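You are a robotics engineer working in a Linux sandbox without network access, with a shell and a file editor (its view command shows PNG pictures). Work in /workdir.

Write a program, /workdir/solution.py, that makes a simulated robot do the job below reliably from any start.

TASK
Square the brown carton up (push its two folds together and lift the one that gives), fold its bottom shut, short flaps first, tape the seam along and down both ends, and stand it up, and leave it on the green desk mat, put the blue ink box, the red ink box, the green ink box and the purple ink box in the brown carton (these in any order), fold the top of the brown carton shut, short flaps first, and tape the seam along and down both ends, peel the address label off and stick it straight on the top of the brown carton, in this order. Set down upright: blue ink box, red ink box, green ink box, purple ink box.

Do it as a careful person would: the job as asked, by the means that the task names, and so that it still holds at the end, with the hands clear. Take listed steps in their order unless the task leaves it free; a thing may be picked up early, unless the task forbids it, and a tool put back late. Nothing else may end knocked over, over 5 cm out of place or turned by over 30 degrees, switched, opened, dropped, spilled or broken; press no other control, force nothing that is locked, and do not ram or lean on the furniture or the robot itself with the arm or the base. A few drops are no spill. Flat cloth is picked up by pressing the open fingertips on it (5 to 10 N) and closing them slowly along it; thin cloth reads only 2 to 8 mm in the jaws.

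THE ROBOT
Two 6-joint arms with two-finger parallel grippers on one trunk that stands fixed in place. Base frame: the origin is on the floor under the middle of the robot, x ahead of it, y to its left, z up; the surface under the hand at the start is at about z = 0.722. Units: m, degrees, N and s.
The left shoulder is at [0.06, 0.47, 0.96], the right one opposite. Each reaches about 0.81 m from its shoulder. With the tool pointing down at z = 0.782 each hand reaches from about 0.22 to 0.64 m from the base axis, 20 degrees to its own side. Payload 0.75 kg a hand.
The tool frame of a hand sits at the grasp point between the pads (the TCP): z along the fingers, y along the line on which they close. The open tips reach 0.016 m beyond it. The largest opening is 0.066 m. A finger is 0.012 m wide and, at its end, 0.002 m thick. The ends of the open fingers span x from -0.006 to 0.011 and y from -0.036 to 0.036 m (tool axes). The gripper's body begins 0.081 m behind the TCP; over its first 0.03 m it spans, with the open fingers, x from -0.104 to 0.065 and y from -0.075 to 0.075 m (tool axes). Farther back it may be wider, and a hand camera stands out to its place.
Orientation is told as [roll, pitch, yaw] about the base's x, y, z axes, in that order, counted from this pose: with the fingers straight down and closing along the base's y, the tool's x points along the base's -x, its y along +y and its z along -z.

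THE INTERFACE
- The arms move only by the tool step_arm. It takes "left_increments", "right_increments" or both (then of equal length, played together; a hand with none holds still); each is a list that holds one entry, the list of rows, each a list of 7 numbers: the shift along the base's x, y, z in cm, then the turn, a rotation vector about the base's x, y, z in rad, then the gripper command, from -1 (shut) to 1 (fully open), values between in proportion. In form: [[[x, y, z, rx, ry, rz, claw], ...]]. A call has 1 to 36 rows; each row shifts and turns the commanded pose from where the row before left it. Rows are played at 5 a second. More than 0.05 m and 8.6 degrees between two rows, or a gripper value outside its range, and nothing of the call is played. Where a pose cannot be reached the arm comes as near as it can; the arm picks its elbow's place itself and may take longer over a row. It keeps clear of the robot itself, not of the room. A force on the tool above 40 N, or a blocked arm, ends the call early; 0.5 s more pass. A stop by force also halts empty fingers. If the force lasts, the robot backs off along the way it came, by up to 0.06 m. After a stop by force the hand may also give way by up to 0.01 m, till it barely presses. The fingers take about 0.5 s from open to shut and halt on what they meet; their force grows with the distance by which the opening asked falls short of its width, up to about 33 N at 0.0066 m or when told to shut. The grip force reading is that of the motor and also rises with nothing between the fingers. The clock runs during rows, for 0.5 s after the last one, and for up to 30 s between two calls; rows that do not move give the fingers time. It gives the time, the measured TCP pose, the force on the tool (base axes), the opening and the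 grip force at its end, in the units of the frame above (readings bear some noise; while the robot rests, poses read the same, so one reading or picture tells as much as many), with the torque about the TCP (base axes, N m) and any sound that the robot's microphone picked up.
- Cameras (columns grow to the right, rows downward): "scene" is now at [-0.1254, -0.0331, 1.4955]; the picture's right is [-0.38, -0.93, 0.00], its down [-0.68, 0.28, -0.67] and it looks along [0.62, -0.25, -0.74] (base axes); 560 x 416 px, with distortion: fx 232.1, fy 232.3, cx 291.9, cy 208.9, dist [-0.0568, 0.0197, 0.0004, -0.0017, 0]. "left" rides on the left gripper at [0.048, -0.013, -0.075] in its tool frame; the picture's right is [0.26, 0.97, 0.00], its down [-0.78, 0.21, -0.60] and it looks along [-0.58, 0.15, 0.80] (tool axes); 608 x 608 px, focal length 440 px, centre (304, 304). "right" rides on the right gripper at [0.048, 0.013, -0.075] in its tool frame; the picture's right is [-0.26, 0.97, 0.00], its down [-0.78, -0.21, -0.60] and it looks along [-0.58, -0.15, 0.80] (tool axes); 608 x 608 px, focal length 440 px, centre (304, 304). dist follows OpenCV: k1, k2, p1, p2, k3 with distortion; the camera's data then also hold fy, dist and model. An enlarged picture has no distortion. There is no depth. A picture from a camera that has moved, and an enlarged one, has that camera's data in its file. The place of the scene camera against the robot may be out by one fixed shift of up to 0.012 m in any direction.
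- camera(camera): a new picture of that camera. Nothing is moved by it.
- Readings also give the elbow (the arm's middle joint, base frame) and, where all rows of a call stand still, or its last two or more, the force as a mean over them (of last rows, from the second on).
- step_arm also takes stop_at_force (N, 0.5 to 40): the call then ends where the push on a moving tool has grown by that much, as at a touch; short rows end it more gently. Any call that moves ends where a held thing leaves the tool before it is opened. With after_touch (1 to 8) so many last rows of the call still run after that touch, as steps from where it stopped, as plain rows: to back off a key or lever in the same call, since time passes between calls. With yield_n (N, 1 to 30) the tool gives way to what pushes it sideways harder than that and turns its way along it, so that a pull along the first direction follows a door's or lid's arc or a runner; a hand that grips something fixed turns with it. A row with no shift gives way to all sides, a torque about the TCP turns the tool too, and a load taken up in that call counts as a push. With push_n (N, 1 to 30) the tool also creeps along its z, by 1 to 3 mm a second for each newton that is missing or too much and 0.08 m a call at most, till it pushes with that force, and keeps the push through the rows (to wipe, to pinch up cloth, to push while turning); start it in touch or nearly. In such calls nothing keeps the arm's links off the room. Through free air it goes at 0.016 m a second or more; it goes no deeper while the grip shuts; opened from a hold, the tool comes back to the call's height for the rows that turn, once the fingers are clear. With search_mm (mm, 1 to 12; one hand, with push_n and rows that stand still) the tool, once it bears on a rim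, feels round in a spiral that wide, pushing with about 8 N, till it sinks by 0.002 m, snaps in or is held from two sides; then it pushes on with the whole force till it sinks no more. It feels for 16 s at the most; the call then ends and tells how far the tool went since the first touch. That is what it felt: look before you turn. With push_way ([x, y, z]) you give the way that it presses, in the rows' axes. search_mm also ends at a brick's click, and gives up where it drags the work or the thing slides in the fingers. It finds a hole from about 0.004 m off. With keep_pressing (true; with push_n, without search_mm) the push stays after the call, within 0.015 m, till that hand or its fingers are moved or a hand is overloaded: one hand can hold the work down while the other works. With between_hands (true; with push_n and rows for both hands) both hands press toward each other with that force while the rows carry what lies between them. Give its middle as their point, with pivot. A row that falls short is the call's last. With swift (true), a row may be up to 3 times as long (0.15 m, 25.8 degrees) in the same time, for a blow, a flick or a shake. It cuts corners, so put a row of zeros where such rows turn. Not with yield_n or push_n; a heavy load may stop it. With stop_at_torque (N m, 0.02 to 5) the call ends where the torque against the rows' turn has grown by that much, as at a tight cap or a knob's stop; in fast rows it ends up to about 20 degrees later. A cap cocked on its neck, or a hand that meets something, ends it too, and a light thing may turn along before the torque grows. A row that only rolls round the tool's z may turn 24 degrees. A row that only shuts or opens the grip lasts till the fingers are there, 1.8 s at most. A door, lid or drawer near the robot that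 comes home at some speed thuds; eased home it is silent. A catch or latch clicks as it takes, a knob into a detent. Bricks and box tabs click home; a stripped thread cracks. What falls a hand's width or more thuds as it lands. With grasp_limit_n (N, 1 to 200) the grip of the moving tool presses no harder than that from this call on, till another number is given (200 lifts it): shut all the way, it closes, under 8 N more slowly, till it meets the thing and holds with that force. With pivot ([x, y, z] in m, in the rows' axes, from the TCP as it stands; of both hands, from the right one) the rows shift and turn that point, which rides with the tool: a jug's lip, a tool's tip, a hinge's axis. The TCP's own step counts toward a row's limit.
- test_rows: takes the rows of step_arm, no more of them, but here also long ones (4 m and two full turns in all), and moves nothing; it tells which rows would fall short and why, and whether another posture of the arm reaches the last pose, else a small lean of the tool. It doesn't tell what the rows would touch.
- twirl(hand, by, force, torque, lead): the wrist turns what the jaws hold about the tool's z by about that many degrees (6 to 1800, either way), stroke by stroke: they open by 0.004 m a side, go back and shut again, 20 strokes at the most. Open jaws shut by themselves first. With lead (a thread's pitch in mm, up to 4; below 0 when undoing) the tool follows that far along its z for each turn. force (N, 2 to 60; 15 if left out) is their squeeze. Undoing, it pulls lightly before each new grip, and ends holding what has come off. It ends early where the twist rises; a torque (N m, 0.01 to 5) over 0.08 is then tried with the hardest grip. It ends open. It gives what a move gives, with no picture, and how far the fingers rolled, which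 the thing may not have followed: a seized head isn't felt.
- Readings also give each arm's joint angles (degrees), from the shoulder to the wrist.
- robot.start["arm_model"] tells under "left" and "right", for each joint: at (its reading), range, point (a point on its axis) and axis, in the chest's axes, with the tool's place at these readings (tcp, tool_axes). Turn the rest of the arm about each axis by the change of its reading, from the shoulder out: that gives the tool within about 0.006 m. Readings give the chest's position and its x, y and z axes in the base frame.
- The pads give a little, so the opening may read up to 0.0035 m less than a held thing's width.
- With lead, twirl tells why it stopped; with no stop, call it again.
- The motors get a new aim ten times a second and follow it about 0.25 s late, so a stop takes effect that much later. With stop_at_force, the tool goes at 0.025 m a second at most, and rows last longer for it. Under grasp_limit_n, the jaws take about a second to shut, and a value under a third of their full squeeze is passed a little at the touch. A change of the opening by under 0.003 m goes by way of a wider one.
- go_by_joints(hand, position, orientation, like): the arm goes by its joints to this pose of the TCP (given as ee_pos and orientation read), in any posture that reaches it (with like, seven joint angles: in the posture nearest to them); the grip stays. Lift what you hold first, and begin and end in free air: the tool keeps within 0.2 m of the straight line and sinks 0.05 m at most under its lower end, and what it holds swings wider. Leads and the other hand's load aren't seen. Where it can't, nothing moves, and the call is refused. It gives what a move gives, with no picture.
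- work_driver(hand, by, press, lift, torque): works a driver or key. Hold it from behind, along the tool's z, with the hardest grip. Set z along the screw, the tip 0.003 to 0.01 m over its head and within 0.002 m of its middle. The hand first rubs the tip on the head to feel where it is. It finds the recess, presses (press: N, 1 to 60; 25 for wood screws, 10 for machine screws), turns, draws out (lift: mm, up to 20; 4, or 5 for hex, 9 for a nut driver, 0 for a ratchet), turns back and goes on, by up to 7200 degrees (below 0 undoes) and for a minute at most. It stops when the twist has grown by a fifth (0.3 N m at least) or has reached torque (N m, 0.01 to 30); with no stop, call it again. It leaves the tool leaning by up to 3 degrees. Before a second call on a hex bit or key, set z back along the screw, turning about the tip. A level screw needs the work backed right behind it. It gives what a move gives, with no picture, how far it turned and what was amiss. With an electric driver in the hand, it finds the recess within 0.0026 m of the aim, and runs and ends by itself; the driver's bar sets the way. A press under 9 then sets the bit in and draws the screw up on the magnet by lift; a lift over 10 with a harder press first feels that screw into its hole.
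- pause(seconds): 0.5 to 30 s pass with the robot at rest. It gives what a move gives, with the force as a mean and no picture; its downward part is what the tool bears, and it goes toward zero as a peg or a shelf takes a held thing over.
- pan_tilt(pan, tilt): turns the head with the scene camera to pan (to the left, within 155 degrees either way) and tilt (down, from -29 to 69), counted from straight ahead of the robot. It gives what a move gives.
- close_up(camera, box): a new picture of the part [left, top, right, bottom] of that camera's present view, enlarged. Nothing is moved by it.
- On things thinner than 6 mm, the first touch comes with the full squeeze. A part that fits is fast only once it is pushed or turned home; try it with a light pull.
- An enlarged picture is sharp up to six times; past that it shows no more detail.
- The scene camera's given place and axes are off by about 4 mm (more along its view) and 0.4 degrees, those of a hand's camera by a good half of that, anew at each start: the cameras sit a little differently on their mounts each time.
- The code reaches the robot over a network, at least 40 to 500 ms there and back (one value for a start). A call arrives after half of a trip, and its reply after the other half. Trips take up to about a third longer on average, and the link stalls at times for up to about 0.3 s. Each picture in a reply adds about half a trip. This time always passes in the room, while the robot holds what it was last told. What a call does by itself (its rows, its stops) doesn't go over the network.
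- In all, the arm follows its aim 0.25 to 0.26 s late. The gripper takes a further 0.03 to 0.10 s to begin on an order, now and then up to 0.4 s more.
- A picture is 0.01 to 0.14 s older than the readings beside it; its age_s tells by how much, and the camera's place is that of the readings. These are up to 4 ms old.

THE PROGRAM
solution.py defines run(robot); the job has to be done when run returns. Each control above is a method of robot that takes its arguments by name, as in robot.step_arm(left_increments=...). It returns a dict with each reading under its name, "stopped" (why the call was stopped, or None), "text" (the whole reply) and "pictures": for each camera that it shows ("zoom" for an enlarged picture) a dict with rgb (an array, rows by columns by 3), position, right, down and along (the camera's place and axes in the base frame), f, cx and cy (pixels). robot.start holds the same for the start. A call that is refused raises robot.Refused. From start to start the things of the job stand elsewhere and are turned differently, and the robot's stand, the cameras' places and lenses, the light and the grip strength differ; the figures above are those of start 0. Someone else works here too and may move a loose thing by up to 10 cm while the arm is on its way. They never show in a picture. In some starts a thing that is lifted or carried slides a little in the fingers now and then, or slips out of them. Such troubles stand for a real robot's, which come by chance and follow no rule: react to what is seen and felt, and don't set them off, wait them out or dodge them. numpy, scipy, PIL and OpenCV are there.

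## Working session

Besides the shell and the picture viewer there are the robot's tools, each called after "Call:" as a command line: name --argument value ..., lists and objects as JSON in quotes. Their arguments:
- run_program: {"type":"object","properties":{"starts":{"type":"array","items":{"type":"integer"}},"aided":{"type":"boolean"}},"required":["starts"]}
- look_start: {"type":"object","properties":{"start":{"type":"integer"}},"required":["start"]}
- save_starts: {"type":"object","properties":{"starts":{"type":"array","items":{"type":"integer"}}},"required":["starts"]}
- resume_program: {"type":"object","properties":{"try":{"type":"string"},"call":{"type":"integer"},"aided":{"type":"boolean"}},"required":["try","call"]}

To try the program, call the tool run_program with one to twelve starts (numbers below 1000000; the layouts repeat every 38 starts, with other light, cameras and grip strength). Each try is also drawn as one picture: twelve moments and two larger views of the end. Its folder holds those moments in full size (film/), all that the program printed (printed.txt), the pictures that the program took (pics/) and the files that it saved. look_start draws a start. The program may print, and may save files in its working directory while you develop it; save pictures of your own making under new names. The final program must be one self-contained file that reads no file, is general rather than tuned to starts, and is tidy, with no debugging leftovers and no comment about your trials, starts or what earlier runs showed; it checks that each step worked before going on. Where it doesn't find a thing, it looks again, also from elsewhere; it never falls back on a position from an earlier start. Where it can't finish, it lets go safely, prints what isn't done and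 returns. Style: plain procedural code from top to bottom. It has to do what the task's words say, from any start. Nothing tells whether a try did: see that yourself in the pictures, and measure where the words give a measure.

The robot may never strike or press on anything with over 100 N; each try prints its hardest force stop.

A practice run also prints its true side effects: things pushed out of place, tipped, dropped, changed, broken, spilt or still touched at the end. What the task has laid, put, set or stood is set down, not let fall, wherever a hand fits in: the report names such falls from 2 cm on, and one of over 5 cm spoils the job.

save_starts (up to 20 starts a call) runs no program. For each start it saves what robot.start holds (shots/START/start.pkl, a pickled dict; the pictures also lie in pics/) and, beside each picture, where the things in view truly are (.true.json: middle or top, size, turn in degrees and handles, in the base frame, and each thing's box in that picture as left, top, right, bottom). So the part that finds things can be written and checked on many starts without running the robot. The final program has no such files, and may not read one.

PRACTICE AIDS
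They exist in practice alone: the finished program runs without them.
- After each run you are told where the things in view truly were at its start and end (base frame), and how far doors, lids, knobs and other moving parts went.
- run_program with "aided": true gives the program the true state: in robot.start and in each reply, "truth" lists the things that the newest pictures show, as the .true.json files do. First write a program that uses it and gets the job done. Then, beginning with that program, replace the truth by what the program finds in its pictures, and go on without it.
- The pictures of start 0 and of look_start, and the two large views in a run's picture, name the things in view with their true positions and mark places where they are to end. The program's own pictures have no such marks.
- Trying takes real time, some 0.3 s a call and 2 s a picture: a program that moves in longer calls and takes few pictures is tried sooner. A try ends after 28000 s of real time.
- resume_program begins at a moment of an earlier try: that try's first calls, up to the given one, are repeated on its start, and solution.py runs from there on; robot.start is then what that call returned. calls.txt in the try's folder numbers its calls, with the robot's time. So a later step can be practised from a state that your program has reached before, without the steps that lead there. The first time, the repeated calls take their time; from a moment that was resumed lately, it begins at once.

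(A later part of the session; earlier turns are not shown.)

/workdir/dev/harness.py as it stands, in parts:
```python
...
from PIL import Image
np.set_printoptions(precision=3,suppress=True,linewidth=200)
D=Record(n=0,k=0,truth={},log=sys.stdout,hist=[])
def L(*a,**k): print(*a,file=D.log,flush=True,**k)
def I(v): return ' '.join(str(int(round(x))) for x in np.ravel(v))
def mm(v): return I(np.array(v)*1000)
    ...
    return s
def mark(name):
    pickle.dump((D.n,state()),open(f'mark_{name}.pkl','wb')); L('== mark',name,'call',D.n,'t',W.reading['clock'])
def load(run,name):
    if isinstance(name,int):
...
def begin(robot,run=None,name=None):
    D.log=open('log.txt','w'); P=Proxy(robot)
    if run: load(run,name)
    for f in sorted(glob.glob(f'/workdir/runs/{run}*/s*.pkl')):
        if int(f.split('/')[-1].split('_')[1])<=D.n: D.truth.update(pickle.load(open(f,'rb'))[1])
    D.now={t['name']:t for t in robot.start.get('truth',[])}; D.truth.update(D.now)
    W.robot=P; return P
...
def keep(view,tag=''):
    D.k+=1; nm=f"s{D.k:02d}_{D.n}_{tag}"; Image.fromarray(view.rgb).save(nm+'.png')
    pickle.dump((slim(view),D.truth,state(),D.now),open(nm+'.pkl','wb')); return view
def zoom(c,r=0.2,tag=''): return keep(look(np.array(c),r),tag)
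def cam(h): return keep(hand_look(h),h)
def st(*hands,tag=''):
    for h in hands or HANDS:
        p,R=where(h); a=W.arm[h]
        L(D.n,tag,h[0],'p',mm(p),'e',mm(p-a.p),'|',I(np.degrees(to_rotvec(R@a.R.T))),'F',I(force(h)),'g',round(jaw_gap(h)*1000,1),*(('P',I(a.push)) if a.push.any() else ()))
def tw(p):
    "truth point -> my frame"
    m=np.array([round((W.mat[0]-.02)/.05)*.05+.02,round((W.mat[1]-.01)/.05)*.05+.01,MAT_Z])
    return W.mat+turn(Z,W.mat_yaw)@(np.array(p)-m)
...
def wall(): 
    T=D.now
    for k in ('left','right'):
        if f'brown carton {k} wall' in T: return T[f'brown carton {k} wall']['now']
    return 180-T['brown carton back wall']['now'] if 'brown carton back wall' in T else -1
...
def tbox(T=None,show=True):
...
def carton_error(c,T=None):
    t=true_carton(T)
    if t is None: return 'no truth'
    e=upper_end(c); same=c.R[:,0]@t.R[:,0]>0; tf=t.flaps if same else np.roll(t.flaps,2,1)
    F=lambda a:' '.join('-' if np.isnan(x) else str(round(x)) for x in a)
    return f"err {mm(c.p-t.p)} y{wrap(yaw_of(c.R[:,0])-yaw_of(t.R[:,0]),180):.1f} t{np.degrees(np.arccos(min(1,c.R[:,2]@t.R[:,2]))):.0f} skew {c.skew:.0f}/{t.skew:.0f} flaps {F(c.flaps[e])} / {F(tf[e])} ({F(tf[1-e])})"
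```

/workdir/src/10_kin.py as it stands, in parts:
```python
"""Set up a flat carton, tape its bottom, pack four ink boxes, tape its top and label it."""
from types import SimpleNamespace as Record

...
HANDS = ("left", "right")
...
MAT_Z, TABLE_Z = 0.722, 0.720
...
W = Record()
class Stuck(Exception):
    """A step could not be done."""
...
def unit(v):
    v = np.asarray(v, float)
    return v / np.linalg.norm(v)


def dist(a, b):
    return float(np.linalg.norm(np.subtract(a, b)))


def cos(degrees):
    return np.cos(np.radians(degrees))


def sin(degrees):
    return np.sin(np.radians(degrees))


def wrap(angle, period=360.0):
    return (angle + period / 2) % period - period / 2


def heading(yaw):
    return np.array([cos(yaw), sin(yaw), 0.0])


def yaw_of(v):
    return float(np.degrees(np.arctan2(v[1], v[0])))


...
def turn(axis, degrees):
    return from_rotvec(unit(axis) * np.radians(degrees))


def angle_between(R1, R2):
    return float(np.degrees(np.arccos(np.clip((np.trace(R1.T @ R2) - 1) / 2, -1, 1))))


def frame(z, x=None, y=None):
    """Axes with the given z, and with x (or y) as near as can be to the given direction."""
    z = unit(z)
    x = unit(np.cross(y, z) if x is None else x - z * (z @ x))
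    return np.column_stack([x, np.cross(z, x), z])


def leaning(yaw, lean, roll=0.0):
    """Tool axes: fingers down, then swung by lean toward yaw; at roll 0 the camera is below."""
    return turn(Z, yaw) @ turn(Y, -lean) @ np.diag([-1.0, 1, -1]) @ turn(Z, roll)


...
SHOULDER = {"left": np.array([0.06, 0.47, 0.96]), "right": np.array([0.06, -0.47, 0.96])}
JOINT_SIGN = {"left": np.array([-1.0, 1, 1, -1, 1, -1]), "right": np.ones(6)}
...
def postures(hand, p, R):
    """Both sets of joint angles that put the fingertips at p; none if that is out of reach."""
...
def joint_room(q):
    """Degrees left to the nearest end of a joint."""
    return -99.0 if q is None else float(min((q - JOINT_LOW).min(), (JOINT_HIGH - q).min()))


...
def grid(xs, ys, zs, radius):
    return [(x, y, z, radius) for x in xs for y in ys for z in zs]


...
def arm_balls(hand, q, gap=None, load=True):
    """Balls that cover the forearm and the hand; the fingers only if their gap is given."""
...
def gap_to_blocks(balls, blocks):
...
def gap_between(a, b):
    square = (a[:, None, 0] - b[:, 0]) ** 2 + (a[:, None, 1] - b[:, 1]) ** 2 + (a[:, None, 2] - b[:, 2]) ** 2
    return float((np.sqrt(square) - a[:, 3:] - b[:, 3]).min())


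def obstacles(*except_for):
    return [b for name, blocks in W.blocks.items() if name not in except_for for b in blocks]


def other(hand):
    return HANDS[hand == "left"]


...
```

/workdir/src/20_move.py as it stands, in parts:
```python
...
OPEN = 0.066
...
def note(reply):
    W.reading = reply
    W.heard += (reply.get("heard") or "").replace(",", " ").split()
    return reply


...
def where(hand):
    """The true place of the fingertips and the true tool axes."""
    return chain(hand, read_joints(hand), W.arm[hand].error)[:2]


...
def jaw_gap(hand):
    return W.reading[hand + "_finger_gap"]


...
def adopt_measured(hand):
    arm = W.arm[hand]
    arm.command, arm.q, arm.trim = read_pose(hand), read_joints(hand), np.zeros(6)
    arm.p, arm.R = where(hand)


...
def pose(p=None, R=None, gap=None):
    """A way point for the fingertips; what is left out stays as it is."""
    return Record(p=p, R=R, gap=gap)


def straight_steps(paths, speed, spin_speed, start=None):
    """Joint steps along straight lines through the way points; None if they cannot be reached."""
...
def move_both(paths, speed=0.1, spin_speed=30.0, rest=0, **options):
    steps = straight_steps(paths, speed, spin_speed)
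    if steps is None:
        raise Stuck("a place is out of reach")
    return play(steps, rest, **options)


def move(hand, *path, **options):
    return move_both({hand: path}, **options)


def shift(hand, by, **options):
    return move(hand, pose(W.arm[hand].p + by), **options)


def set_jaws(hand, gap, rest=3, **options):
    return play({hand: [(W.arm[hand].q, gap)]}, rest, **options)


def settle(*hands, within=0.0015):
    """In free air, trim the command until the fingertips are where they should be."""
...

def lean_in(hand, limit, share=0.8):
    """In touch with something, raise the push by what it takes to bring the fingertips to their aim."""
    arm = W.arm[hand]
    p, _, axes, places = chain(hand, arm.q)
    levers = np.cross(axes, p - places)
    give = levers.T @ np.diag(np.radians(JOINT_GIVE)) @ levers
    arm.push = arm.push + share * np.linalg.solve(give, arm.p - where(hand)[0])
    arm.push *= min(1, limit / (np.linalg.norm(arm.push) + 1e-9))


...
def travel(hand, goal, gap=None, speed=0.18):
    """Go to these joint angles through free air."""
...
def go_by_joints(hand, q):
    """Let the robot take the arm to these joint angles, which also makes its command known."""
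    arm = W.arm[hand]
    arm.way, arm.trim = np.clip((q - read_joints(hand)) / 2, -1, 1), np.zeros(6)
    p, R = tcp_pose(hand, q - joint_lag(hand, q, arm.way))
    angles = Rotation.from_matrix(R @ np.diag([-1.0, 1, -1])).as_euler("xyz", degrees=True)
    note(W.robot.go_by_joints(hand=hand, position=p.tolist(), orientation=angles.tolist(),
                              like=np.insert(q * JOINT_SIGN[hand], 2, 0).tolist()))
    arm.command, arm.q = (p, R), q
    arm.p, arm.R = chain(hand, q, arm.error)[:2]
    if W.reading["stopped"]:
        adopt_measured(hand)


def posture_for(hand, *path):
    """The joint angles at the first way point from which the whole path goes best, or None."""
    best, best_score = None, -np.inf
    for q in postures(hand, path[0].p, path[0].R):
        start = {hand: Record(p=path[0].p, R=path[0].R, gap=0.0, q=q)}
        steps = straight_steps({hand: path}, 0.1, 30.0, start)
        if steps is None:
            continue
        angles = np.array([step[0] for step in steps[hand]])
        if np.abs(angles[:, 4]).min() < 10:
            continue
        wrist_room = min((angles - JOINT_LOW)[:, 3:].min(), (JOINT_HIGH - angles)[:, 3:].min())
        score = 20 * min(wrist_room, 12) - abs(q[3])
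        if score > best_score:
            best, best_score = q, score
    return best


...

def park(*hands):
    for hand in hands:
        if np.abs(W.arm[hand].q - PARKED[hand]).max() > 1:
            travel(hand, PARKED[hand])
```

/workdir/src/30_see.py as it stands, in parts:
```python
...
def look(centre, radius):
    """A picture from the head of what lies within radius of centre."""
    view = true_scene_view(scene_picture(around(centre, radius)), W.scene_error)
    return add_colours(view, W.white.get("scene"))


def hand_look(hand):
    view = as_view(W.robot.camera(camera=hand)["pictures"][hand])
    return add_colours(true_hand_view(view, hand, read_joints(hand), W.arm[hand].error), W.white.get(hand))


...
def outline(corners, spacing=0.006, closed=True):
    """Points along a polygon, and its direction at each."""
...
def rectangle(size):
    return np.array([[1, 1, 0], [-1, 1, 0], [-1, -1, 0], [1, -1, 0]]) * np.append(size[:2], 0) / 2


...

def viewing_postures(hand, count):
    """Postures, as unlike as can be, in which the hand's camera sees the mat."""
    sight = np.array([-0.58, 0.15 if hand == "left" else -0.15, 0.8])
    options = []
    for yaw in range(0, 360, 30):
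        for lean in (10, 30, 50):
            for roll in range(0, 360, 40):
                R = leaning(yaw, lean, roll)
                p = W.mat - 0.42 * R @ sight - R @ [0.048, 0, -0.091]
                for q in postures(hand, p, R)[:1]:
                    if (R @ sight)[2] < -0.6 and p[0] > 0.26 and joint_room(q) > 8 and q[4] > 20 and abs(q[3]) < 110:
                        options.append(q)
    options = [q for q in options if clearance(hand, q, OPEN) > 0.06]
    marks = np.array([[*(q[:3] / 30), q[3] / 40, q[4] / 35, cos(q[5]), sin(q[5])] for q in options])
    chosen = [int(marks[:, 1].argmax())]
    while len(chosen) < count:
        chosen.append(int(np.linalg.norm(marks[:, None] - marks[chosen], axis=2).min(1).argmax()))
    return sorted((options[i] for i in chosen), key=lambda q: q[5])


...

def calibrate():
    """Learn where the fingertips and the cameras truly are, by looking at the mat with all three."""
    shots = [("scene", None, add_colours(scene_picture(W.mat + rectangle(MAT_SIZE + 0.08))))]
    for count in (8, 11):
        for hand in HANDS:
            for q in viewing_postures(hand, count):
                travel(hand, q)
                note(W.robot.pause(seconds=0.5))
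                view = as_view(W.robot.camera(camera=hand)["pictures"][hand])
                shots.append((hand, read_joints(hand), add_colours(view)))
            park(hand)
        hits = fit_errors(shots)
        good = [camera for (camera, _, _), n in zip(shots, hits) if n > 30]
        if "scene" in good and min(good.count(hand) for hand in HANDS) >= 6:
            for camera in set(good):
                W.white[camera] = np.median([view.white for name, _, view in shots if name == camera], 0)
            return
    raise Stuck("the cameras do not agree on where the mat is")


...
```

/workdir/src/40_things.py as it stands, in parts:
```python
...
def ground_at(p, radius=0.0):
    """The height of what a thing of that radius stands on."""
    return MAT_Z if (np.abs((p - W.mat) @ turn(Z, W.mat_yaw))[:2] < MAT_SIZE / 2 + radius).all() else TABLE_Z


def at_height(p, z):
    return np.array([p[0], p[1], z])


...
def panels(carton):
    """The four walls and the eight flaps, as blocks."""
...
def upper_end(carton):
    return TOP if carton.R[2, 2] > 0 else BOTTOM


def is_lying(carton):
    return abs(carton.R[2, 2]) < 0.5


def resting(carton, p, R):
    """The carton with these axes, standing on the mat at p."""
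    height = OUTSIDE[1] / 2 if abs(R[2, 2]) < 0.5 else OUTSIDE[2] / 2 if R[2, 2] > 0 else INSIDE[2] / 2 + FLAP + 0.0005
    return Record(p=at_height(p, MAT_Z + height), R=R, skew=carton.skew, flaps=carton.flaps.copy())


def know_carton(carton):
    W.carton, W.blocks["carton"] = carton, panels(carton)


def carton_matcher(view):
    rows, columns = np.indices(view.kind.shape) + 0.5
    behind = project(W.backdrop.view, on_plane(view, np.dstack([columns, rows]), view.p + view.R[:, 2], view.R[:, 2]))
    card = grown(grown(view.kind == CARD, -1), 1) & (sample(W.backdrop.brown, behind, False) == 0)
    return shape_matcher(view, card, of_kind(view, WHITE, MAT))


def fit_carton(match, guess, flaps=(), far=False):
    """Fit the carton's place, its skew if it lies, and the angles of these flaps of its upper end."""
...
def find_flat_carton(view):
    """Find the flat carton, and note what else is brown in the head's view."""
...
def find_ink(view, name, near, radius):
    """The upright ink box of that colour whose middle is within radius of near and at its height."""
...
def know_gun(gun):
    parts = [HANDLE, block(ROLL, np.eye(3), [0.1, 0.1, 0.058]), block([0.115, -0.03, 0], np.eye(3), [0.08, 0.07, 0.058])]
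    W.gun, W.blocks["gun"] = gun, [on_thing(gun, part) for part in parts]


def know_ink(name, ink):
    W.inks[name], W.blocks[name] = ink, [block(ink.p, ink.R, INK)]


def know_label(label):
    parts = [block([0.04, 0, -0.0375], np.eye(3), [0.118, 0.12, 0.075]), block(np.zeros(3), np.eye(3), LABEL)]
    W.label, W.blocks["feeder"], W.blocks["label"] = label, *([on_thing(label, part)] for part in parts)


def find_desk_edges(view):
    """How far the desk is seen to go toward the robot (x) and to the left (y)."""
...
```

```bash
cd /workdir && python3 - <<'E'
s=open('src/20_move.py').read()
a=s.index('def posture_for'); b=s.index('def park(')
old=s[a:b]; s=s[:a]+s[b:]
s=s.replace('''    note(W.robot.go_by_joints(hand=hand, position=p.tolist(), orientation=angles.tolist(),
                              like=np.insert(q * JOINT_SIGN[hand], 2, 0).tolist()))
''','''    try:
        note(W.robot.go_by_joints(hand=hand, position=p.tolist(), orientation=angles.tolist(),
                                  like=np.insert(q * JOINT_SIGN[hand], 2, 0).tolist()))
    except W.robot.Refused as refusal:
        adopt_measured(hand)
        raise Stuck("the %s arm cannot get to where it is needed" % hand) from refusal
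''')
s=s.replace('''def lean_in(''','''def wait(seconds):
    note(W.robot.pause(seconds=seconds))


def relax(*hands):
    for hand in hands:
        W.arm[hand].push = np.zeros(3)


def feel_ground(*hands):
    """Set the fingertips down on what is just below them; gives how much too high each hand is read."""
    for hand in hands:
        W.arm[hand].push = -4 * Z
    ground = {hand: ground_at(W.arm[hand].p, 0.003) for hand in hands}
    move_both({hand: [pose(at_height(W.arm[hand].p, ground[hand]))] for hand in hands}, speed=0.03, rest=2)
    felt = {hand: where(hand)[0][2] for hand in hands}
    relax(*hands)
    move_both({hand: [pose(at_height(W.arm[hand].p, felt[hand] + 0.001))] for hand in hands})
    return {hand: felt[hand] - ground[hand] for hand in hands}


def lean_in(''')
open('src/20_move.py','w').write(s)
open('dev/harness.py','a').write(old)
E
cat > src/25_plan.py <<'E'
# ---------------------------------------------------------------- choosing how to hold the hands

def room_along(hand, steps, touching, ignore, enough):
    """The room (1 is ample, 0 is none) that the joints and the fixed things leave, and that the ink boxes leave."""
    angles = np.array([q for q, _ in steps])
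    room = min(1.0, joint_room(angles) / 8, (angles[:, 2].min() - 22) / 12, (np.abs(angles[:, 4]).min() - 8) / 10)
    loose = [name for name in W.inks if name not in (*touching, *W.packed)]
    inks, ink_room = [b for name in loose for b in W.blocks[name]], 1.0
    for_body, for_fingers = obstacles(*ignore, *loose), obstacles(*ignore, *loose, *touching)
    for q, gap in steps[::-1]:
        if room <= enough:
            break
        whole = arm_balls(hand, q, gap)
        room = min(room, gap_to_blocks(arm_balls(hand, q, load=False), for_body) / 0.012,
                   gap_to_blocks(whole, for_fingers) / 0.008)
        ink_room = min(ink_room, gap_to_blocks(whole, inks) / 0.01)
    return room, ink_room


def ways_for(hand, path_of, choices, touching, ignore, count, move_inks):
    """The best few of the choices (which come best liked first), each with its joint steps."""
    ways = []
    for rank, choice in enumerate(choices):
        path, dislike = path_of(hand, *choice), 0.3 * rank / len(choices)
        worst = ways[-1].score + dislike if len(ways) == count else 0.0
        if worst > 0.9:
            break
        for q in postures(hand, path[0].p, path[0].R):
            steps = straight_steps({hand: path}, 0.15, 50.0, {hand: Record(q=q, **vars(path[0]))})
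            if steps:
                room, ink_room = room_along(hand, steps[hand], touching, ignore, max(worst, 0.0))
                room = min(room, max(ink_room, 0.45 * room) if move_inks else ink_room)
                if room > 0:
                    score = room - dislike - 0.0005 * np.abs(q - W.arm[hand].q)[3:].max()
                    ways.append(Record(choice=choice, steps=steps[hand], room=room, score=score))
        ways = sorted(ways, key=lambda way: -way.score)[:count]
    return ways


def choose(path_of, choices, touching=(), ignore=(), move_inks=True):
    """For one or both hands, the choice whose path (path_of(hand, *choice)) has most room; None if none has any."""
    count = 1 if len(choices) == 1 else 6
    ways = {hand: ways_for(hand, path_of, choices[hand], touching, ignore, count, move_inks) for hand in choices}
    if not all(ways.values()):
        return None
    if len(ways) == 1:
        return {hand: ways[hand][0] for hand in ways}
    for hand in HANDS:
        for way in ways[hand]:
            way.balls = [arm_balls(hand, *way.steps[i]) for i in np.linspace(0, len(way.steps) - 1, 5).astype(int)]

    def score(pair):
        apart = min(gap_between(a, b) for a, b in zip(pair[0].balls, pair[1].balls))
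        return min(pair[0].score, pair[1].score, apart / 0.025) + 0.1 * (pair[0].score + pair[1].score) * (apart > 0)

    best = max(product(ways["left"], ways["right"]), key=score)
    return dict(zip(HANDS, best)) if score(best) > 0 else None


def go_to_start(ways):
    for hand, way in ways.items():
        q, gap = way.steps[0]
        mate = W.arm[other(hand)]
        mate_balls = arm_balls(other(hand), mate.q, mate.gap)
        steps = way.steps if len(ways) == 1 else way.steps[:hand == "left"]
        if any(gap_between(arm_balls(hand, *step), mate_balls) < 0.04 for step in steps):
            park(other(hand))
        if not travel(hand, q, gap):
            return False
    return True


def get_ready(task, path_of, choices, look_again, touching=(), ignore=(), move_inks=True):
    """Bring the hands to the start of their best paths, and give these paths as a fresh look shows them."""
    for _ in range(6):
        ways = choose(path_of, choices, touching, ignore, move_inks)
        if ways is None:
            raise Stuck("there is no room to " + task)
        swept = np.vstack([arm_balls(hand, *step) for hand, way in ways.items() for step in way.steps])
        if move_inks and make_room(swept, 0.004, touching):
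            continue
        planned = {hand: path_of(hand, *way.choice) for hand, way in ways.items()}
        go_to_start(ways)
        look_again()
        paths = {hand: path_of(hand, *way.choice) for hand, way in ways.items()}
        if all(dist(W.arm[hand].p, paths[hand][0].p) < 0.012 and angle_between(planned[hand][0].R, paths[hand][0].R) < 8
               for hand in ways):
            return paths
    raise Stuck("things keep moving before I can " + task)
E
sed -i 's/^from types import SimpleNamespace as Record/from itertools import product\nfrom types import SimpleNamespace as Record/' src/10_kin.py
cat > src/45_find.py <<'E'
# ---------------------------------------------------------------- looking for things

DESK_RADIUS = 0.55


def views_of(near, radius):
    """Pictures of a place; then, with the arms aside, of the whole desk; then from the hands."""
    yield look(near, radius), radius
    free = [hand for hand in HANDS if not W.arm[hand].load and not W.arm[hand].push.any()]
    park(*free)
    yield look(near, radius + 0.1), radius + 0.1
    yield look(W.mat, DESK_RADIUS), DESK_RADIUS + dist(near[:2], W.mat[:2])
    for hand in free:
        for q in viewing_postures(hand, near, 2):
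            travel(hand, q)
            wait(0.5)
            yield hand_look(hand), radius + 0.15
        park(hand)


def search(what, find, near, radius):
    for view, reach in views_of(near, radius):
        found = find(view, near, reach)
        if found:
            return found
    raise Stuck("%s is not to be found" % what)


def see_gun(near, radius=0.18):
    know_gun(search("the tape gun", find_gun, near, radius))


def see_label(near, radius=0.15):
    know_label(search("the address label", find_label, near, radius))


def see_ink(name, near, radius=0.1, hand=None):
    """Find an ink box anew, first of all with the camera of a hand that is over it."""
    def find(view, near, radius):
        return find_ink(view, name, near, radius)

    ink = hand and find(hand_look(hand), near, 0.05) or search("the %s ink box" % name, find, near, radius)
    if name in W.inks:
        known = yaw_of(W.inks[name].R[:, 0])
        ink.R = turn(Z, known + wrap(yaw_of(ink.R[:, 0]) - known, 90))
    if name not in W.packed:
        ink.p[2] = ground_at(ink.p) + INK[2] / 2
    know_ink(name, ink)


def see_carton(flaps=(), tumbled=False):
    """Find the carton anew, with the angles of these flaps; after a tumble it may lie on any side."""
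    guesses = [W.carton] + [resting(W.carton, W.carton.p, W.carton.R @ turn(X, way)) for way in (-90, 90) if tumbled]

    def find(view, near, radius):
        match = carton_matcher(view)
        for far in (False, True):
            for guess in guesses[:None if far else 1]:
                carton, quality = fit_carton(match, guess, flaps, far)
                if quality.seen > 0.6 and quality.wrong < 0.045 and quality.missed < 0.045:
                    return carton
        return None

    middle = np.mean([b.centre for b in panels(W.carton)], 0)
    know_carton(search("the carton", find, middle, 0.23))


def survey():
    """Find all the things of the job."""
    W.inks, W.packed = {}, []
    know_carton(search("the flat carton", lambda view, *_: find_flat_carton(view), W.mat, DESK_RADIUS))
    W.desk_front, W.desk_left = find_desk_edges(W.backdrop.view)
    see_carton()
    see_gun(W.mat, DESK_RADIUS)
    see_label(W.mat, DESK_RADIUS)
    for name in INKS:
        see_ink(name, at_height(W.mat, MAT_Z + INK[2] / 2), DESK_RADIUS)
    del W.blocks["unknown"]
    # Both hands work at the place on the mat that is nearest to its middle and within the left arm's reach.
    spots = [W.mat + [-x, y, 0] for x in np.arange(0, 0.081, 0.01) for y in np.arange(0, 0.141, 0.01)]
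    W.spot = min(spots, key=lambda p: dist(p, W.mat) + 9 * max(dist(p[:2], SHOULDER["left"][:2]) - 0.66, p[0] - 0.43, 0))
E
python3 - <<'E'
s=open('/workdir/src/30_see.py').read()
s=s.replace('''def viewing_postures(hand, count):
    """Postures, as unlike as can be, in which the hand's camera sees the mat."""''','''def viewing_postures(hand, place, count):
    """Postures, as unlike as can be, in which the hand's camera sees that place."""''').replace("p = W.mat - 0.42 * R @ sight","p = place - 0.42 * R @ sight").replace("viewing_postures(hand, count):","viewing_postures(hand, W.mat, count):")
s=s.replace('''    marks = np.array([[*(q[:3] / 30)''','''    if len(options) <= count:
        return options
    marks = np.array([[*(q[:3] / 30)''')
s=s.replace('''    calibrate()
    del W.blocks["unknown"]
''','''    calibrate()
''')
open('/workdir/src/30_see.py','w').write(s)
E
cat > src/50_inks.py <<'E'
# ---------------------------------------------------------------- the ink boxes

INK_GRIP = INK[2] / 2 - 0.017  # The fingertips hold a box this far above its middle.
INK_LEANS = (0, 15, -15, 30, -30, 42)


def ink_grips(hand):
    """Ways to hold an ink box: the quarter turns from its x axis, the lean and the opening."""
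    return {hand: [(quarters, lean, gap) for gap in (OPEN, 0.055) for lean in INK_LEANS for quarters in range(4)]}


def path_to_ink(name):
    def path_of(hand, quarters, lean, gap):
        ink = W.inks[name]
        R, p = leaning(yaw_of(ink.R[:, 0]) + 90 * quarters, lean), ink.p + INK_GRIP * Z
        return [pose(p + 0.07 * Z, R, gap), pose(p + 0.03 * Z, R), pose(p)]

    return path_of


def can_take_ink(hand, name):
    ways = choose(path_to_ink(name), ink_grips(hand), [name], move_inks=False)
    return ways[hand].score if ways else 0.0


def holds_ink(hand):
    return 0.036 < jaw_gap(hand) < 0.05


def take_ink(hand, name, grips=None):
    for _ in range(3):
        above, near, down = get_ready("take the %s ink box" % name, path_to_ink(name), grips or ink_grips(hand),
                                      lambda: see_ink(name, W.inks[name].p, hand=hand), [name], move_inks=False)[hand]
        move(hand, near)
        settle(hand)
        if move(hand, down, speed=0.05):
            set_jaws(hand, 0.0, grasp_limit_n=20)
            if holds_ink(hand):
                p, R = where(hand)
                ink = W.inks.pop(name)
                centre = (ink.p - p) @ R * [1, 0, 1]
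                balls = np.column_stack([centre + (CORNER_SIGNS * (INK / 2 - 0.008)) @ ink.R.T @ R, np.full(8, 0.011)])
                W.arm[hand].load = Record(mass=0.08, centre=centre, balls=balls, contact=centre)
                del W.blocks[name]
                return shift(hand, 0.07 * Z)
            set_jaws(hand, above.gap)
        move(hand, above)
    raise Stuck("the %s ink box cannot be gripped" % name)


def set_ink_down(hand, name, places):
    """Stand the held ink box at one of these places (its middle and the tool's yaw); False if it is lost."""
    arm = W.arm[hand]
    held, centre = turn(Z, 90 - yaw_of(arm.R[:, 1])) @ arm.R, arm.load.centre

    def path_of(hand, place, yaw, height):
        R = turn(Z, yaw) @ held
        p = place - R @ centre
        return [pose(p + height * Z, R, INK[0]), pose(p + 0.012 * Z), pose(p, gap=0.052)]

    ways = choose(path_of, {hand: places}, ["desk"], move_inks=False)
    if ways is None:
        raise Stuck("there is no room to set the %s ink box down" % name)
    place, yaw, _ = ways[hand].choice
    above, near, down = path_of(hand, *ways[hand].choice)
    if holds_ink(hand) and go_to_start(ways):
        settle(hand)
        if move(hand, near, speed=0.06):
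            move(hand, pose(down.p - 0.001 * Z), speed=0.02, rest=1)
    kept, arm.load = holds_ink(hand), None
    set_jaws(hand, down.gap, grasp_limit_n=200)
    move(hand, pose(at_height(arm.p, max(arm.p[2], above.p[2]))), speed=0.06)
    know_ink(name, Record(p=place, R=turn(Z, yaw)))
    return kept


def free_places(room):
    """Places on the desk for the middle of an ink box, with that much room round it."""
    places = [np.array([x, y, 0]) for x in np.arange(max(W.desk_front + 0.035, 0.26), W.mat[0] + 0.12, 0.015)
              for y in np.arange(W.desk_left - 0.04, W.mat[1] - 0.2, -0.015)]
    places = [at_height(p, ground_at(p) + INK[2] / 2) for p in places]
    return [p for p in places if gap_to_blocks(np.array([[*p, 0], [*(p + 0.04 * Z), 0]]), obstacles("desk")) > room]


def put_aside(name, keep_clear):
    """Move an ink box out of the way, after those that hem it in."""
    hand = "left"
    for _ in INKS:
        near = sorted(set(W.inks) - set(W.packed), key=lambda n: dist(W.inks[n].p, W.inks[name].p))
        first = next((n for n in near if can_take_ink(hand, n) > 0.2), name)
        take_ink(hand, first)
        places = [p for p in free_places(0.045) if dist(p[:2], SHOULDER[hand][:2]) < 0.56]
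        places.sort(key=lambda p: -dist(p, W.spot) - 3 * min(gap_between(np.array([[*p, 0.03]]), keep_clear), 0.02))
        yaws = sorted(range(-180, 180, 30), key=lambda yaw: abs(yaw + 45))
        set_ink_down(hand, first, [(p, yaw, 0.085) for p in places[:12] for yaw in yaws])
        see_ink(first, W.inks[first].p, hand=hand)
        if first == name:
            return


def make_room(balls, margin, except_for=()):
    """Put aside the ink boxes that are within margin of these balls; tells whether there were any."""
    moved_any = False
    for name in INKS:
        if name in W.inks and name not in (*W.packed, *except_for) and gap_to_blocks(balls, W.blocks[name]) < margin:
            put_aside(name, balls)
            moved_any = True
    return moved_any


def footprint(*cartons):
    """Points, at the height of the ink boxes, that lie under these cartons."""
    shares = np.array(grid(np.linspace(-1, 1, 7), np.linspace(-1, 1, 3), (0,), 0))[:, :3]
    points = np.vstack([b.centre + (shares * b.half) @ b.axes.T for carton in cartons for b in panels(carton)])
    return np.column_stack([points[:, :2], np.full(len(points), MAT_Z + 0.03), np.zeros(len(points))])
E
cat > src/60_carton.py <<'E'
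# ---------------------------------------------------------------- squaring and turning the carton

def best_pushes(goal):
    """Straight pushes on the flat carton's rim (place, way, length), those first that bring it nearest to goal."""
    middle, aim = (c.p + 0.07 * c.R[:, 0] for c in (W.carton, goal))
    yaw = yaw_of(W.carton.R[:, 0])
    rim, along = (points @ turn(Z, yaw).T for points in outline(rectangle([0.345, 0.25]), 0.03))
    fixed, pushes = obstacles("desk", "carton"), []
    room_now = gap_to_blocks(np.column_stack([at_height(middle, 0.74) + rim, np.zeros(len(rim))]), fixed)
    for point, way, slant in [(*place, slant) for place in zip(rim, along) for slant in (-30, -15, 0, 15, 30)]:
        way, centre, spin = turn(Z, 90 + slant) @ way, at_height(middle, 0.74), 0.0
        for length in np.arange(0.015, 0.1, 0.015):
            lever = turn(Z, spin) @ point
            turned = 0.015 * np.cross(lever, way)[2] / (0.13 ** 2 + lever @ lever)
            centre, spin = centre + 0.015 * way - turned * np.cross(Z, lever), spin + np.degrees(turned)
            points = np.column_stack([centre + rim @ turn(Z, spin).T, np.zeros(len(rim))])
            if abs(slant - spin) > 35 or gap_to_blocks(points, fixed) < min(0.02, room_now):
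                break
            off = np.hypot(dist(centre[:2], aim[:2]), 0.0028 * wrap(yaw + spin - yaw_of(goal.R[:, 0])))
            pushes.append((off, at_height(middle + point, MAT_Z), way, length))
    return [push[1:] for push in sorted(pushes, key=lambda push: push[0])]


def push_flat_carton(goal):
    """Slide the flat carton to about that place with a fingertip."""
    def path_of(hand, point, way, length, lean):
        R, start = leaning(yaw_of(point - SHOULDER[hand]), lean), point - 0.018 * way
        return [pose(start + 0.07 * Z, R, 0.0), pose(start + 0.008 * Z), pose(point + (length - 0.005) * way + 0.003 * Z)]

    for _ in range(10):
        if dist(W.carton.p, goal.p) < 0.025 and angle_between(W.carton.R, goal.R) < 9:
            return
        choices = [(*push, lean) for push in best_pushes(goal)[:60] for lean in (0, 20)]
        ways = choose(path_of, {"right": choices}, ["desk", "carton"], move_inks=False)
        ways = ways or choose(path_of, {"left": choices}, ["desk", "carton"], move_inks=False)
        if ways is None:
            return
        (hand, way), = ways.items()
        above, down, end = path_of(hand, *way.choice)
        before = W.carton
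        go_to_start(ways)
        see_carton()
        if dist(W.carton.p, before.p) < 0.008 and dist(W.arm[hand].p, above.p) < 0.01:
            move(hand, down)
            move(hand, pose(end.p + feel_ground(hand)[hand] * Z), speed=0.05)
            shift(hand, 0.07 * Z - 0.015 * way.choice[1])
            see_carton()


def squeeze_open(height):
    """Push the flat carton's two folds together, lift the right one and bend the walls past square."""
    def path_of(hand, lean, roll, swing):
        along, base = W.carton.R[:, 0], at_height(W.carton.p, MAT_Z)
        if hand == "left":
            fold, R = base - 0.102 * along, leaning(yaw_of(along) + swing, lean, roll)
            return [pose(fold - 0.018 * along + 0.07 * Z, R, 0.0), pose(fold - 0.018 * along + 0.008 * Z), pose(fold)]
        fold, R = base + 0.242 * along, leaning(yaw_of(-along) + swing, lean, roll)
        return ([pose(fold + 0.018 * along + 0.07 * Z, R, 0.0), pose(fold + 0.018 * along + 0.008 * Z)]
                + [pose(on_arc(angle)) for angle in range(0, 136, 15)])

    def on_arc(angle):
        along = W.carton.R[:, 0]
        return at_height(W.carton.p, MAT_Z + 0.004) + 0.102 * along + 0.14 * (cos(angle) * along + sin(angle) * Z)

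    choices = {"left": list(product((42, 32, 50, 24), (-90, 90), (0, 15))),
               "right": list(product((30, 36, 42, 26), (90, -90), (0,)))}
    paths = get_ready("square the carton", path_of, choices, see_carton, ["desk"], ["carton"])
    left, right, along = W.arm["left"], W.arm["right"], W.carton.R[:, 0]
    move_both({hand: paths[hand][:2] for hand in HANDS})
    high = feel_ground(*HANDS)
    stop = paths["left"][2].p + high["left"] * Z
    fold = at_height(on_arc(0), MAT_Z + high["right"] + height)
    move_both({"left": [pose(stop - 0.01 * along)], "right": [pose(fold + 0.01 * along)]}, speed=0.03, rest=1)
    for push, rise in ((0, 0), (5, 0), (12, 0.005), (18, 0.012)):
        way = unit(fold + rise * Z - stop)
        left.push, right.push = push * way - 2 * Z, -1.15 * push * way
        move_both({"left": [pose(stop)], "right": [pose(fold + rise * Z)]}, speed=0.03, rest=3)
    offset = where("right")[0] - on_arc(6.8)
    for angle, push in ((12, 15), (20, 10), (35, 6), (55, 4), (75, 4), (90, 4)):
        way = unit(on_arc(angle) - stop)
        left.push, right.push = push * (way @ along) * along - Z, -push * way
        move_both({"left": [pose(stop)], "right": [pose(on_arc(angle) + offset)]}, speed=0.04)
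        debug("arc")
    relax("left")
    for angle in (90, 98, 105, 113, 120, 128, 135, 135, 125, 115, 105, 95):
        spoke = cos(angle) * along + sin(angle) * Z
        right.push = -5 * sin(angle) ** 4 * spoke + 1.5 * (cos(angle) * Z - sin(angle) * along)
        clear = stop + (angle - 85) * 0.003 * (Z - along)
        move_both({"left": [pose(clear if clear[2] > left.p[2] else None)],
                   "right": [pose(on_arc(angle) + offset - 0.002 * Z)]}, speed=0.06, rest=5 * (angle == 135))
        if angle in (113, 135): debug("over")
    relax("right")
    move("right", *[pose(on_arc(angle) + offset) for angle in (85, 75, 65, 55)], speed=0.04)
    shift("right", 0.03 * along + 0.03 * Z)


def square_up():
    lying = turn(Z, -90) @ turn(X, -90)
    goal = resting(W.carton, [max(W.spot[0], W.desk_front + 0.11), max(W.spot[1] - 0.04, W.mat[1] + 0.02)], lying)
    make_room(footprint(W.carton), 0.025)
    make_room(footprint(goal, resting(goal, (goal.p + W.carton.p) / 2, W.carton.R)), 0.06)
    for height in (0.0055, 0.007, 0.004, 0.0085, 0.0025, 0.0055):
        push_flat_carton(goal)
        squeeze_open(height)
        W.carton.skew = 70.0
        see_carton()
        if W.carton.skew > 30:
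            return
        W.carton.skew = 2.0
        see_carton()
    raise Stuck("the carton does not open")


def seam_of(carton):
    """The way along the carton's seam from its left end to its right one."""
    return carton.R[:, 0] * np.sign(carton.R[:, 0] @ heading(-60))


def carry(place, yaw, tumble=0):
    """Clamp the carton between both hands and set it down there, its seam along yaw, its near side rolled up by tumble."""
    def turning(share):
        seam = seam_of(W.carton)
        return turn(Z, share * wrap(yaw - yaw_of(seam))) @ turn(-seam, share * tumble)

    def path_of(hand, lean, side, offset):
        carton, seam = W.carton, seam_of(W.carton)
        end = seam if hand == "right" else -seam
        middle = np.mean([wall.centre for wall in panels(carton)[:4]], 0)
        out = turn(-seam, side - tumble / 2) @ Z
        R, reach = frame(-sin(lean) * end - cos(lean) * out, x=-out), (OUTSIDE[0] / 2 + 0.001) * end + offset * out
        last = resting(carton, place, turning(1) @ carton.R).p
        top = MAT_Z + 0.175 if tumble else middle[2] + 0.02
        stations = [(at_height(middle + t * (last - middle), top), turning(t)) for t in np.linspace(0, 1, 7)]
        return ([pose(middle + reach + 0.05 * end + 0.03 * Z, R, OPEN), pose(middle + reach + 0.025 * end, R),
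                 pose(middle + reach)]
                + [pose(p + spin @ reach, spin @ R) for p, spin in stations + [(last, turning(1))]]
                + [pose(last + turning(1) @ (reach + 0.03 * end))])

    goal = resting(W.carton, place, turning(1) @ W.carton.R)
    goal.skew = 90.0
    make_room(footprint(goal, resting(goal, (place + W.carton.p) / 2, turning(0.5) @ W.carton.R)), 0.05)
    sides = (0, -10, 10, -20) if tumble else (0, -20, 20, -40, -55)
    choices = [(lean, side, offset) for side in sides for lean in (56, 49, 63, 70) for offset in (0.012, 0.024)]
    paths = get_ready("turn the carton", path_of, dict.fromkeys(HANDS, choices), see_carton, ignore=["carton"])
    goal = resting(goal, place, turning(1) @ W.carton.R)
    move_both({hand: paths[hand][1:2] for hand in HANDS})
    settle(*HANDS)
    move_both({hand: paths[hand][2:3] for hand in HANDS}, speed=0.04)
    for i, share in enumerate([0, *np.linspace(0, 1, 7), 1], 2):
        squeeze = 8 * turning(share) @ seam_of(W.carton)
        W.arm["left"].push, W.arm["right"].push = squeeze, -squeeze
        move_both({hand: paths[hand][i:i + 1] for hand in HANDS}, speed=0.05, rest=3 * (i == 2))
        if i in (2, 6, 9, 10): debug("carry")
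    relax(*HANDS)
    move_both({hand: paths[hand][-1:] for hand in HANDS}, speed=0.03)
    know_carton(goal)
    see_carton(tumbled=bool(tumble))


def stand_carton(end_up, place):
    """Roll the carton over, a quarter turn at a time, until that end is up."""
    for _ in range(5):
        if not is_lying(W.carton) and upper_end(W.carton) == end_up:
            return
        points = W.carton.R[:, 2] * (1 if end_up == TOP else -1)
        carry(place if is_lying(W.carton) else W.spot, -85, -90 if points[0] > 0.3 else 90)
    raise Stuck("the carton does not stand")
E
cat >> dev/harness.py <<'E'
def debug(tag,pic=True):
    if tag in D.tags:
        st(tag=tag)
        if pic: keep(_look(W.carton.p,0.22),tag); tbox()
D.tags=set(); _look=look
def _wrap(name,after):
    f=globals()[name]
    def g(*a,**k):
        t0=time.process_time(); r=f(*a,**k); D.dt=time.process_time()-t0; after(r,*a,**k); return r
    globals()[name]=g
def _err(th,name,per=360,off=0):
    t=D.now.get(name); return f"{name} {mm(th.p)} "+('' if not t else f"err {mm(th.p-tw(t['centre']))} y{wrap(yaw_of(th.R[:,0])-t['yaw']-off,per):.0f} tilt{t['tilt']}")
def _fmt(c): return ','.join(mm(x) if isinstance(x,np.ndarray) else '%.3g'%x for x in c)
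def _chosen(r,path_of,choices,*a,**k):
    if sys._getframe(2).f_code.co_name!='can_take_ink': L(D.n,'choose',path_of.__qualname__.split('.')[0],r and ' '.join(f"{h[0]}({_fmt(w.choice)}) r{w.room:.2f}" for h,w in r.items()),'%.0fs'%D.dt)
def _fitted(r,*a,**k): D.q=r[1]; D.fits=getattr(D,'fits',0)+1
def _seen(r,*a,**k): L(D.n,'carton',mm(W.carton.p[:2]),round(yaw_of(W.carton.R[:,0])),carton_error(W.carton),'q',I([100*D.q.seen,100*D.q.wrong,100*D.q.missed]),'x%d'%D.fits); D.fits=0
def trace():
    _wrap('look',lambda r,*a:keep(r)); _wrap('hand_look',lambda r,h:keep(r,h)); _wrap('choose',_chosen); _wrap('fit_carton',_fitted); _wrap('see_carton',_seen)
    _wrap('see_ink',lambda r,n,*a,**k:L(D.n,_err(W.inks[n],n+' ink box',90)))
    _wrap('see_gun',lambda r,*a:L(D.n,_err(W.gun,'red tape gun'))); _wrap('see_label',lambda r,*a:L(D.n,_err(W.label,'address label',360,90)))
    _wrap('feel_ground',lambda r,*a:L(D.n,'ground',{k[0]:round(v*1000,1) for k,v in r.items()}))
def steps(*todo):
    import traceback
    trace()
    for name,f in todo:
        try: f(); mark(name)
        except Exception: L(traceback.format_exc()[-900:]); keep(_look(W.mat,.4),'fail'); return
E
sed -i "s/^def zoom(c,r=0.2,tag=''): return keep(look(/def zoom(c,r=0.2,tag=''): return keep(_look(/; s/np.set_printoptions(precision=3,/np.set_printoptions(legacy='1.25',precision=3,/" dev/harness.py
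cat >> dev/harness.py <<'E'
def resume(robot,name,runs='*'):
    "find the mark whose readings match the robot's"
    best=[]
    for f in sorted(glob.glob(f'/workdir/runs/{runs}/mark_{name}.pkl')):
        r=pickle.load(open(f,'rb'))[1]['reading']
        if 'clock' in robot.start: best.append((round(abs(r['clock']-robot.start['clock'])/20+sum(np.abs(np.subtract(r[h+'_joint angles'],robot.start[h+'_joint angles'])).sum() for h in HANDS),2),-len(best),f.split('/')[-2]))
    P=begin(robot,min(best)[2],name); L('resumed',min(best)); return P
E
python3 - <<'E'
s=open('/workdir/dev/harness.py').read()
s=s.replace("def mark(name):\n","def mark(name):\n    wait(0.5)\n")
open('/workdir/dev/harness.py','w').write(s)
E
cat > solution.py <<'E'
import sys; sys.path.insert(0,'/workdir/dev')
from harness import *
def run(robot):
    P=resume(robot,'cal','046*'); W.blocks['unknown']=[]; W.blocks['sheet'][0].centre[0]+=.04; D.tags={'arc','over','carry'}
    steps(('survey',survey),('square',square_up),('up',lambda:stand_carton(BOTTOM,W.spot)),('yaw',lambda:carry(W.spot,-35)))
E
```

```text
(no output)
```

Call:
resume_program --try "046_start11" --call 57 --aided true

```text
start 11: the program ran to its end; ended at 738 s after 368 calls; force stops 0; side effects: wp ink green was dropped, not set down; wp ink red was dropped, not set down; wp ink blue was dropped, not set down; blue ink box was let fall 7 cm into its place; green ink box was let fall 7 cm into its place; picture: runs/048_start11/film.png
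truly, at the start (base frame, m): brown carton middle [0.534, -0.275, 0.724], turned -119.0 degrees; green desk mat top [0.52, -0.24, 0.722], turned -90.0 degrees; blue ink box middle [0.451, -0.017, 0.752], turned 8.0 degrees; brown carton inside top [0.491, -0.25, 0.795], turned -119.0 degrees; red ink box middle [0.516, 0.042, 0.751], turned -163.0 degrees; green ink box middle [0.37, 0.028, 0.751], turned -7.0 degrees; purple ink box middle [0.469, 0.122, 0.751], turned 163.0 degrees; address label middle [0.612, 0.061, 0.795], turned -104.0 degrees; brown carton left bottom flap middle [0.473, -0.206, 0.73], turned to 0.0 degrees (shut 90.0, open 0.0); brown carton front bottom flap middle [0.455, -0.23, 0.724], turned to 0.0 degrees (shut 90.0, open 0.0); brown carton back bottom flap middle [0.386, -0.352, 0.733], turned to 0.0 degrees (shut 90.0, open 0.0); brown carton left wall middle [0.549, -0.248, 0.73], turned to 2.0 degrees (shut 90.0, open 0.0); brown carton back wall middle [0.466, -0.397, 0.733], turned to 178.0 degrees (shut 90.0, open 0.0); brown carton left top flap middle [0.625, -0.291, 0.73], turned to 0.0 degrees (shut 90.0, open 0.0); label feeder middle [0.651, 0.052, 0.757], turned -104.0 degrees; brown carton front top flap middle [0.614, -0.319, 0.724], turned to 0.0 degrees (shut 90.0, open 0.0)
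truly, at the end (base frame, m): brown carton middle [0.431, -0.158, 0.724], turned -84.0 degrees; green desk mat top [0.52, -0.24, 0.722], turned -90.0 degrees; blue ink box middle [0.469, -0.024, 0.752], turned 10.0 degrees; brown carton inside top [0.382, -0.163, 0.795], turned -84.0 degrees; red ink box middle [0.518, 0.042, 0.751], turned -162.0 degrees; green ink box middle [0.379, 0.031, 0.751], turned -3.0 degrees; purple ink box middle [0.469, 0.122, 0.751], turned 163.0 degrees; address label middle [0.612, 0.061, 0.795], turned -104.0 degrees; brown carton left wall middle [0.429, -0.128, 0.73], turned to 2.0 degrees (shut 90.0, open 0.0); brown carton left bottom flap middle [0.341, -0.137, 0.73], turned to 0.0 degrees (shut 90.0, open 0.0); label feeder middle [0.651, 0.052, 0.757], turned -104.0 degrees; brown carton left top flap middle [0.516, -0.12, 0.73], turned to 0.0 degrees (shut 90.0, open 0.0); brown carton front bottom flap middle [0.341, -0.167, 0.724], turned to 0.0 degrees (shut 90.0, open 0.0); brown carton front top flap middle [0.522, -0.149, 0.724], turned to 0.0 degrees (shut 90.0, open 0.0)
truly, parts that move: brown carton left bottom flap turns from 90 (shut) to 0 (open) degrees: 0 at the start, 0 to 0 on the way, 0 at the end; brown carton front bottom flap turns from 90 (shut) to 0 (open) degrees: 0 at the start, 0 to 0 on the way, 0 at the end; brown carton back bottom flap turns from 90 (shut) to 0 (open) degrees: 0 at the start, 0 to 0 on the way, 0 at the end; brown carton left wall turns from 90 (shut) to 0 (open) degrees: 2 at the start, 2 to 2 on the way, 2 at the end; brown carton back wall turns from 90 (shut) to 0 (open) degrees: 178 at the start, 178 to 178 on the way, 178 at the end; brown carton left top flap turns from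 90 (shut) to 0 (open) degrees: 0 at the start, 0 to 0 on the way, 0 at the end; brown carton front top flap turns from 90 (shut) to 0 (open) degrees: 0 at the start, 0 to 0 on the way, 0 at the end; brown carton right bottom flap turns from 90 (shut) to 0 (open) degrees: -0 at the start, -0 to -0 on the way, -0 at the end
```

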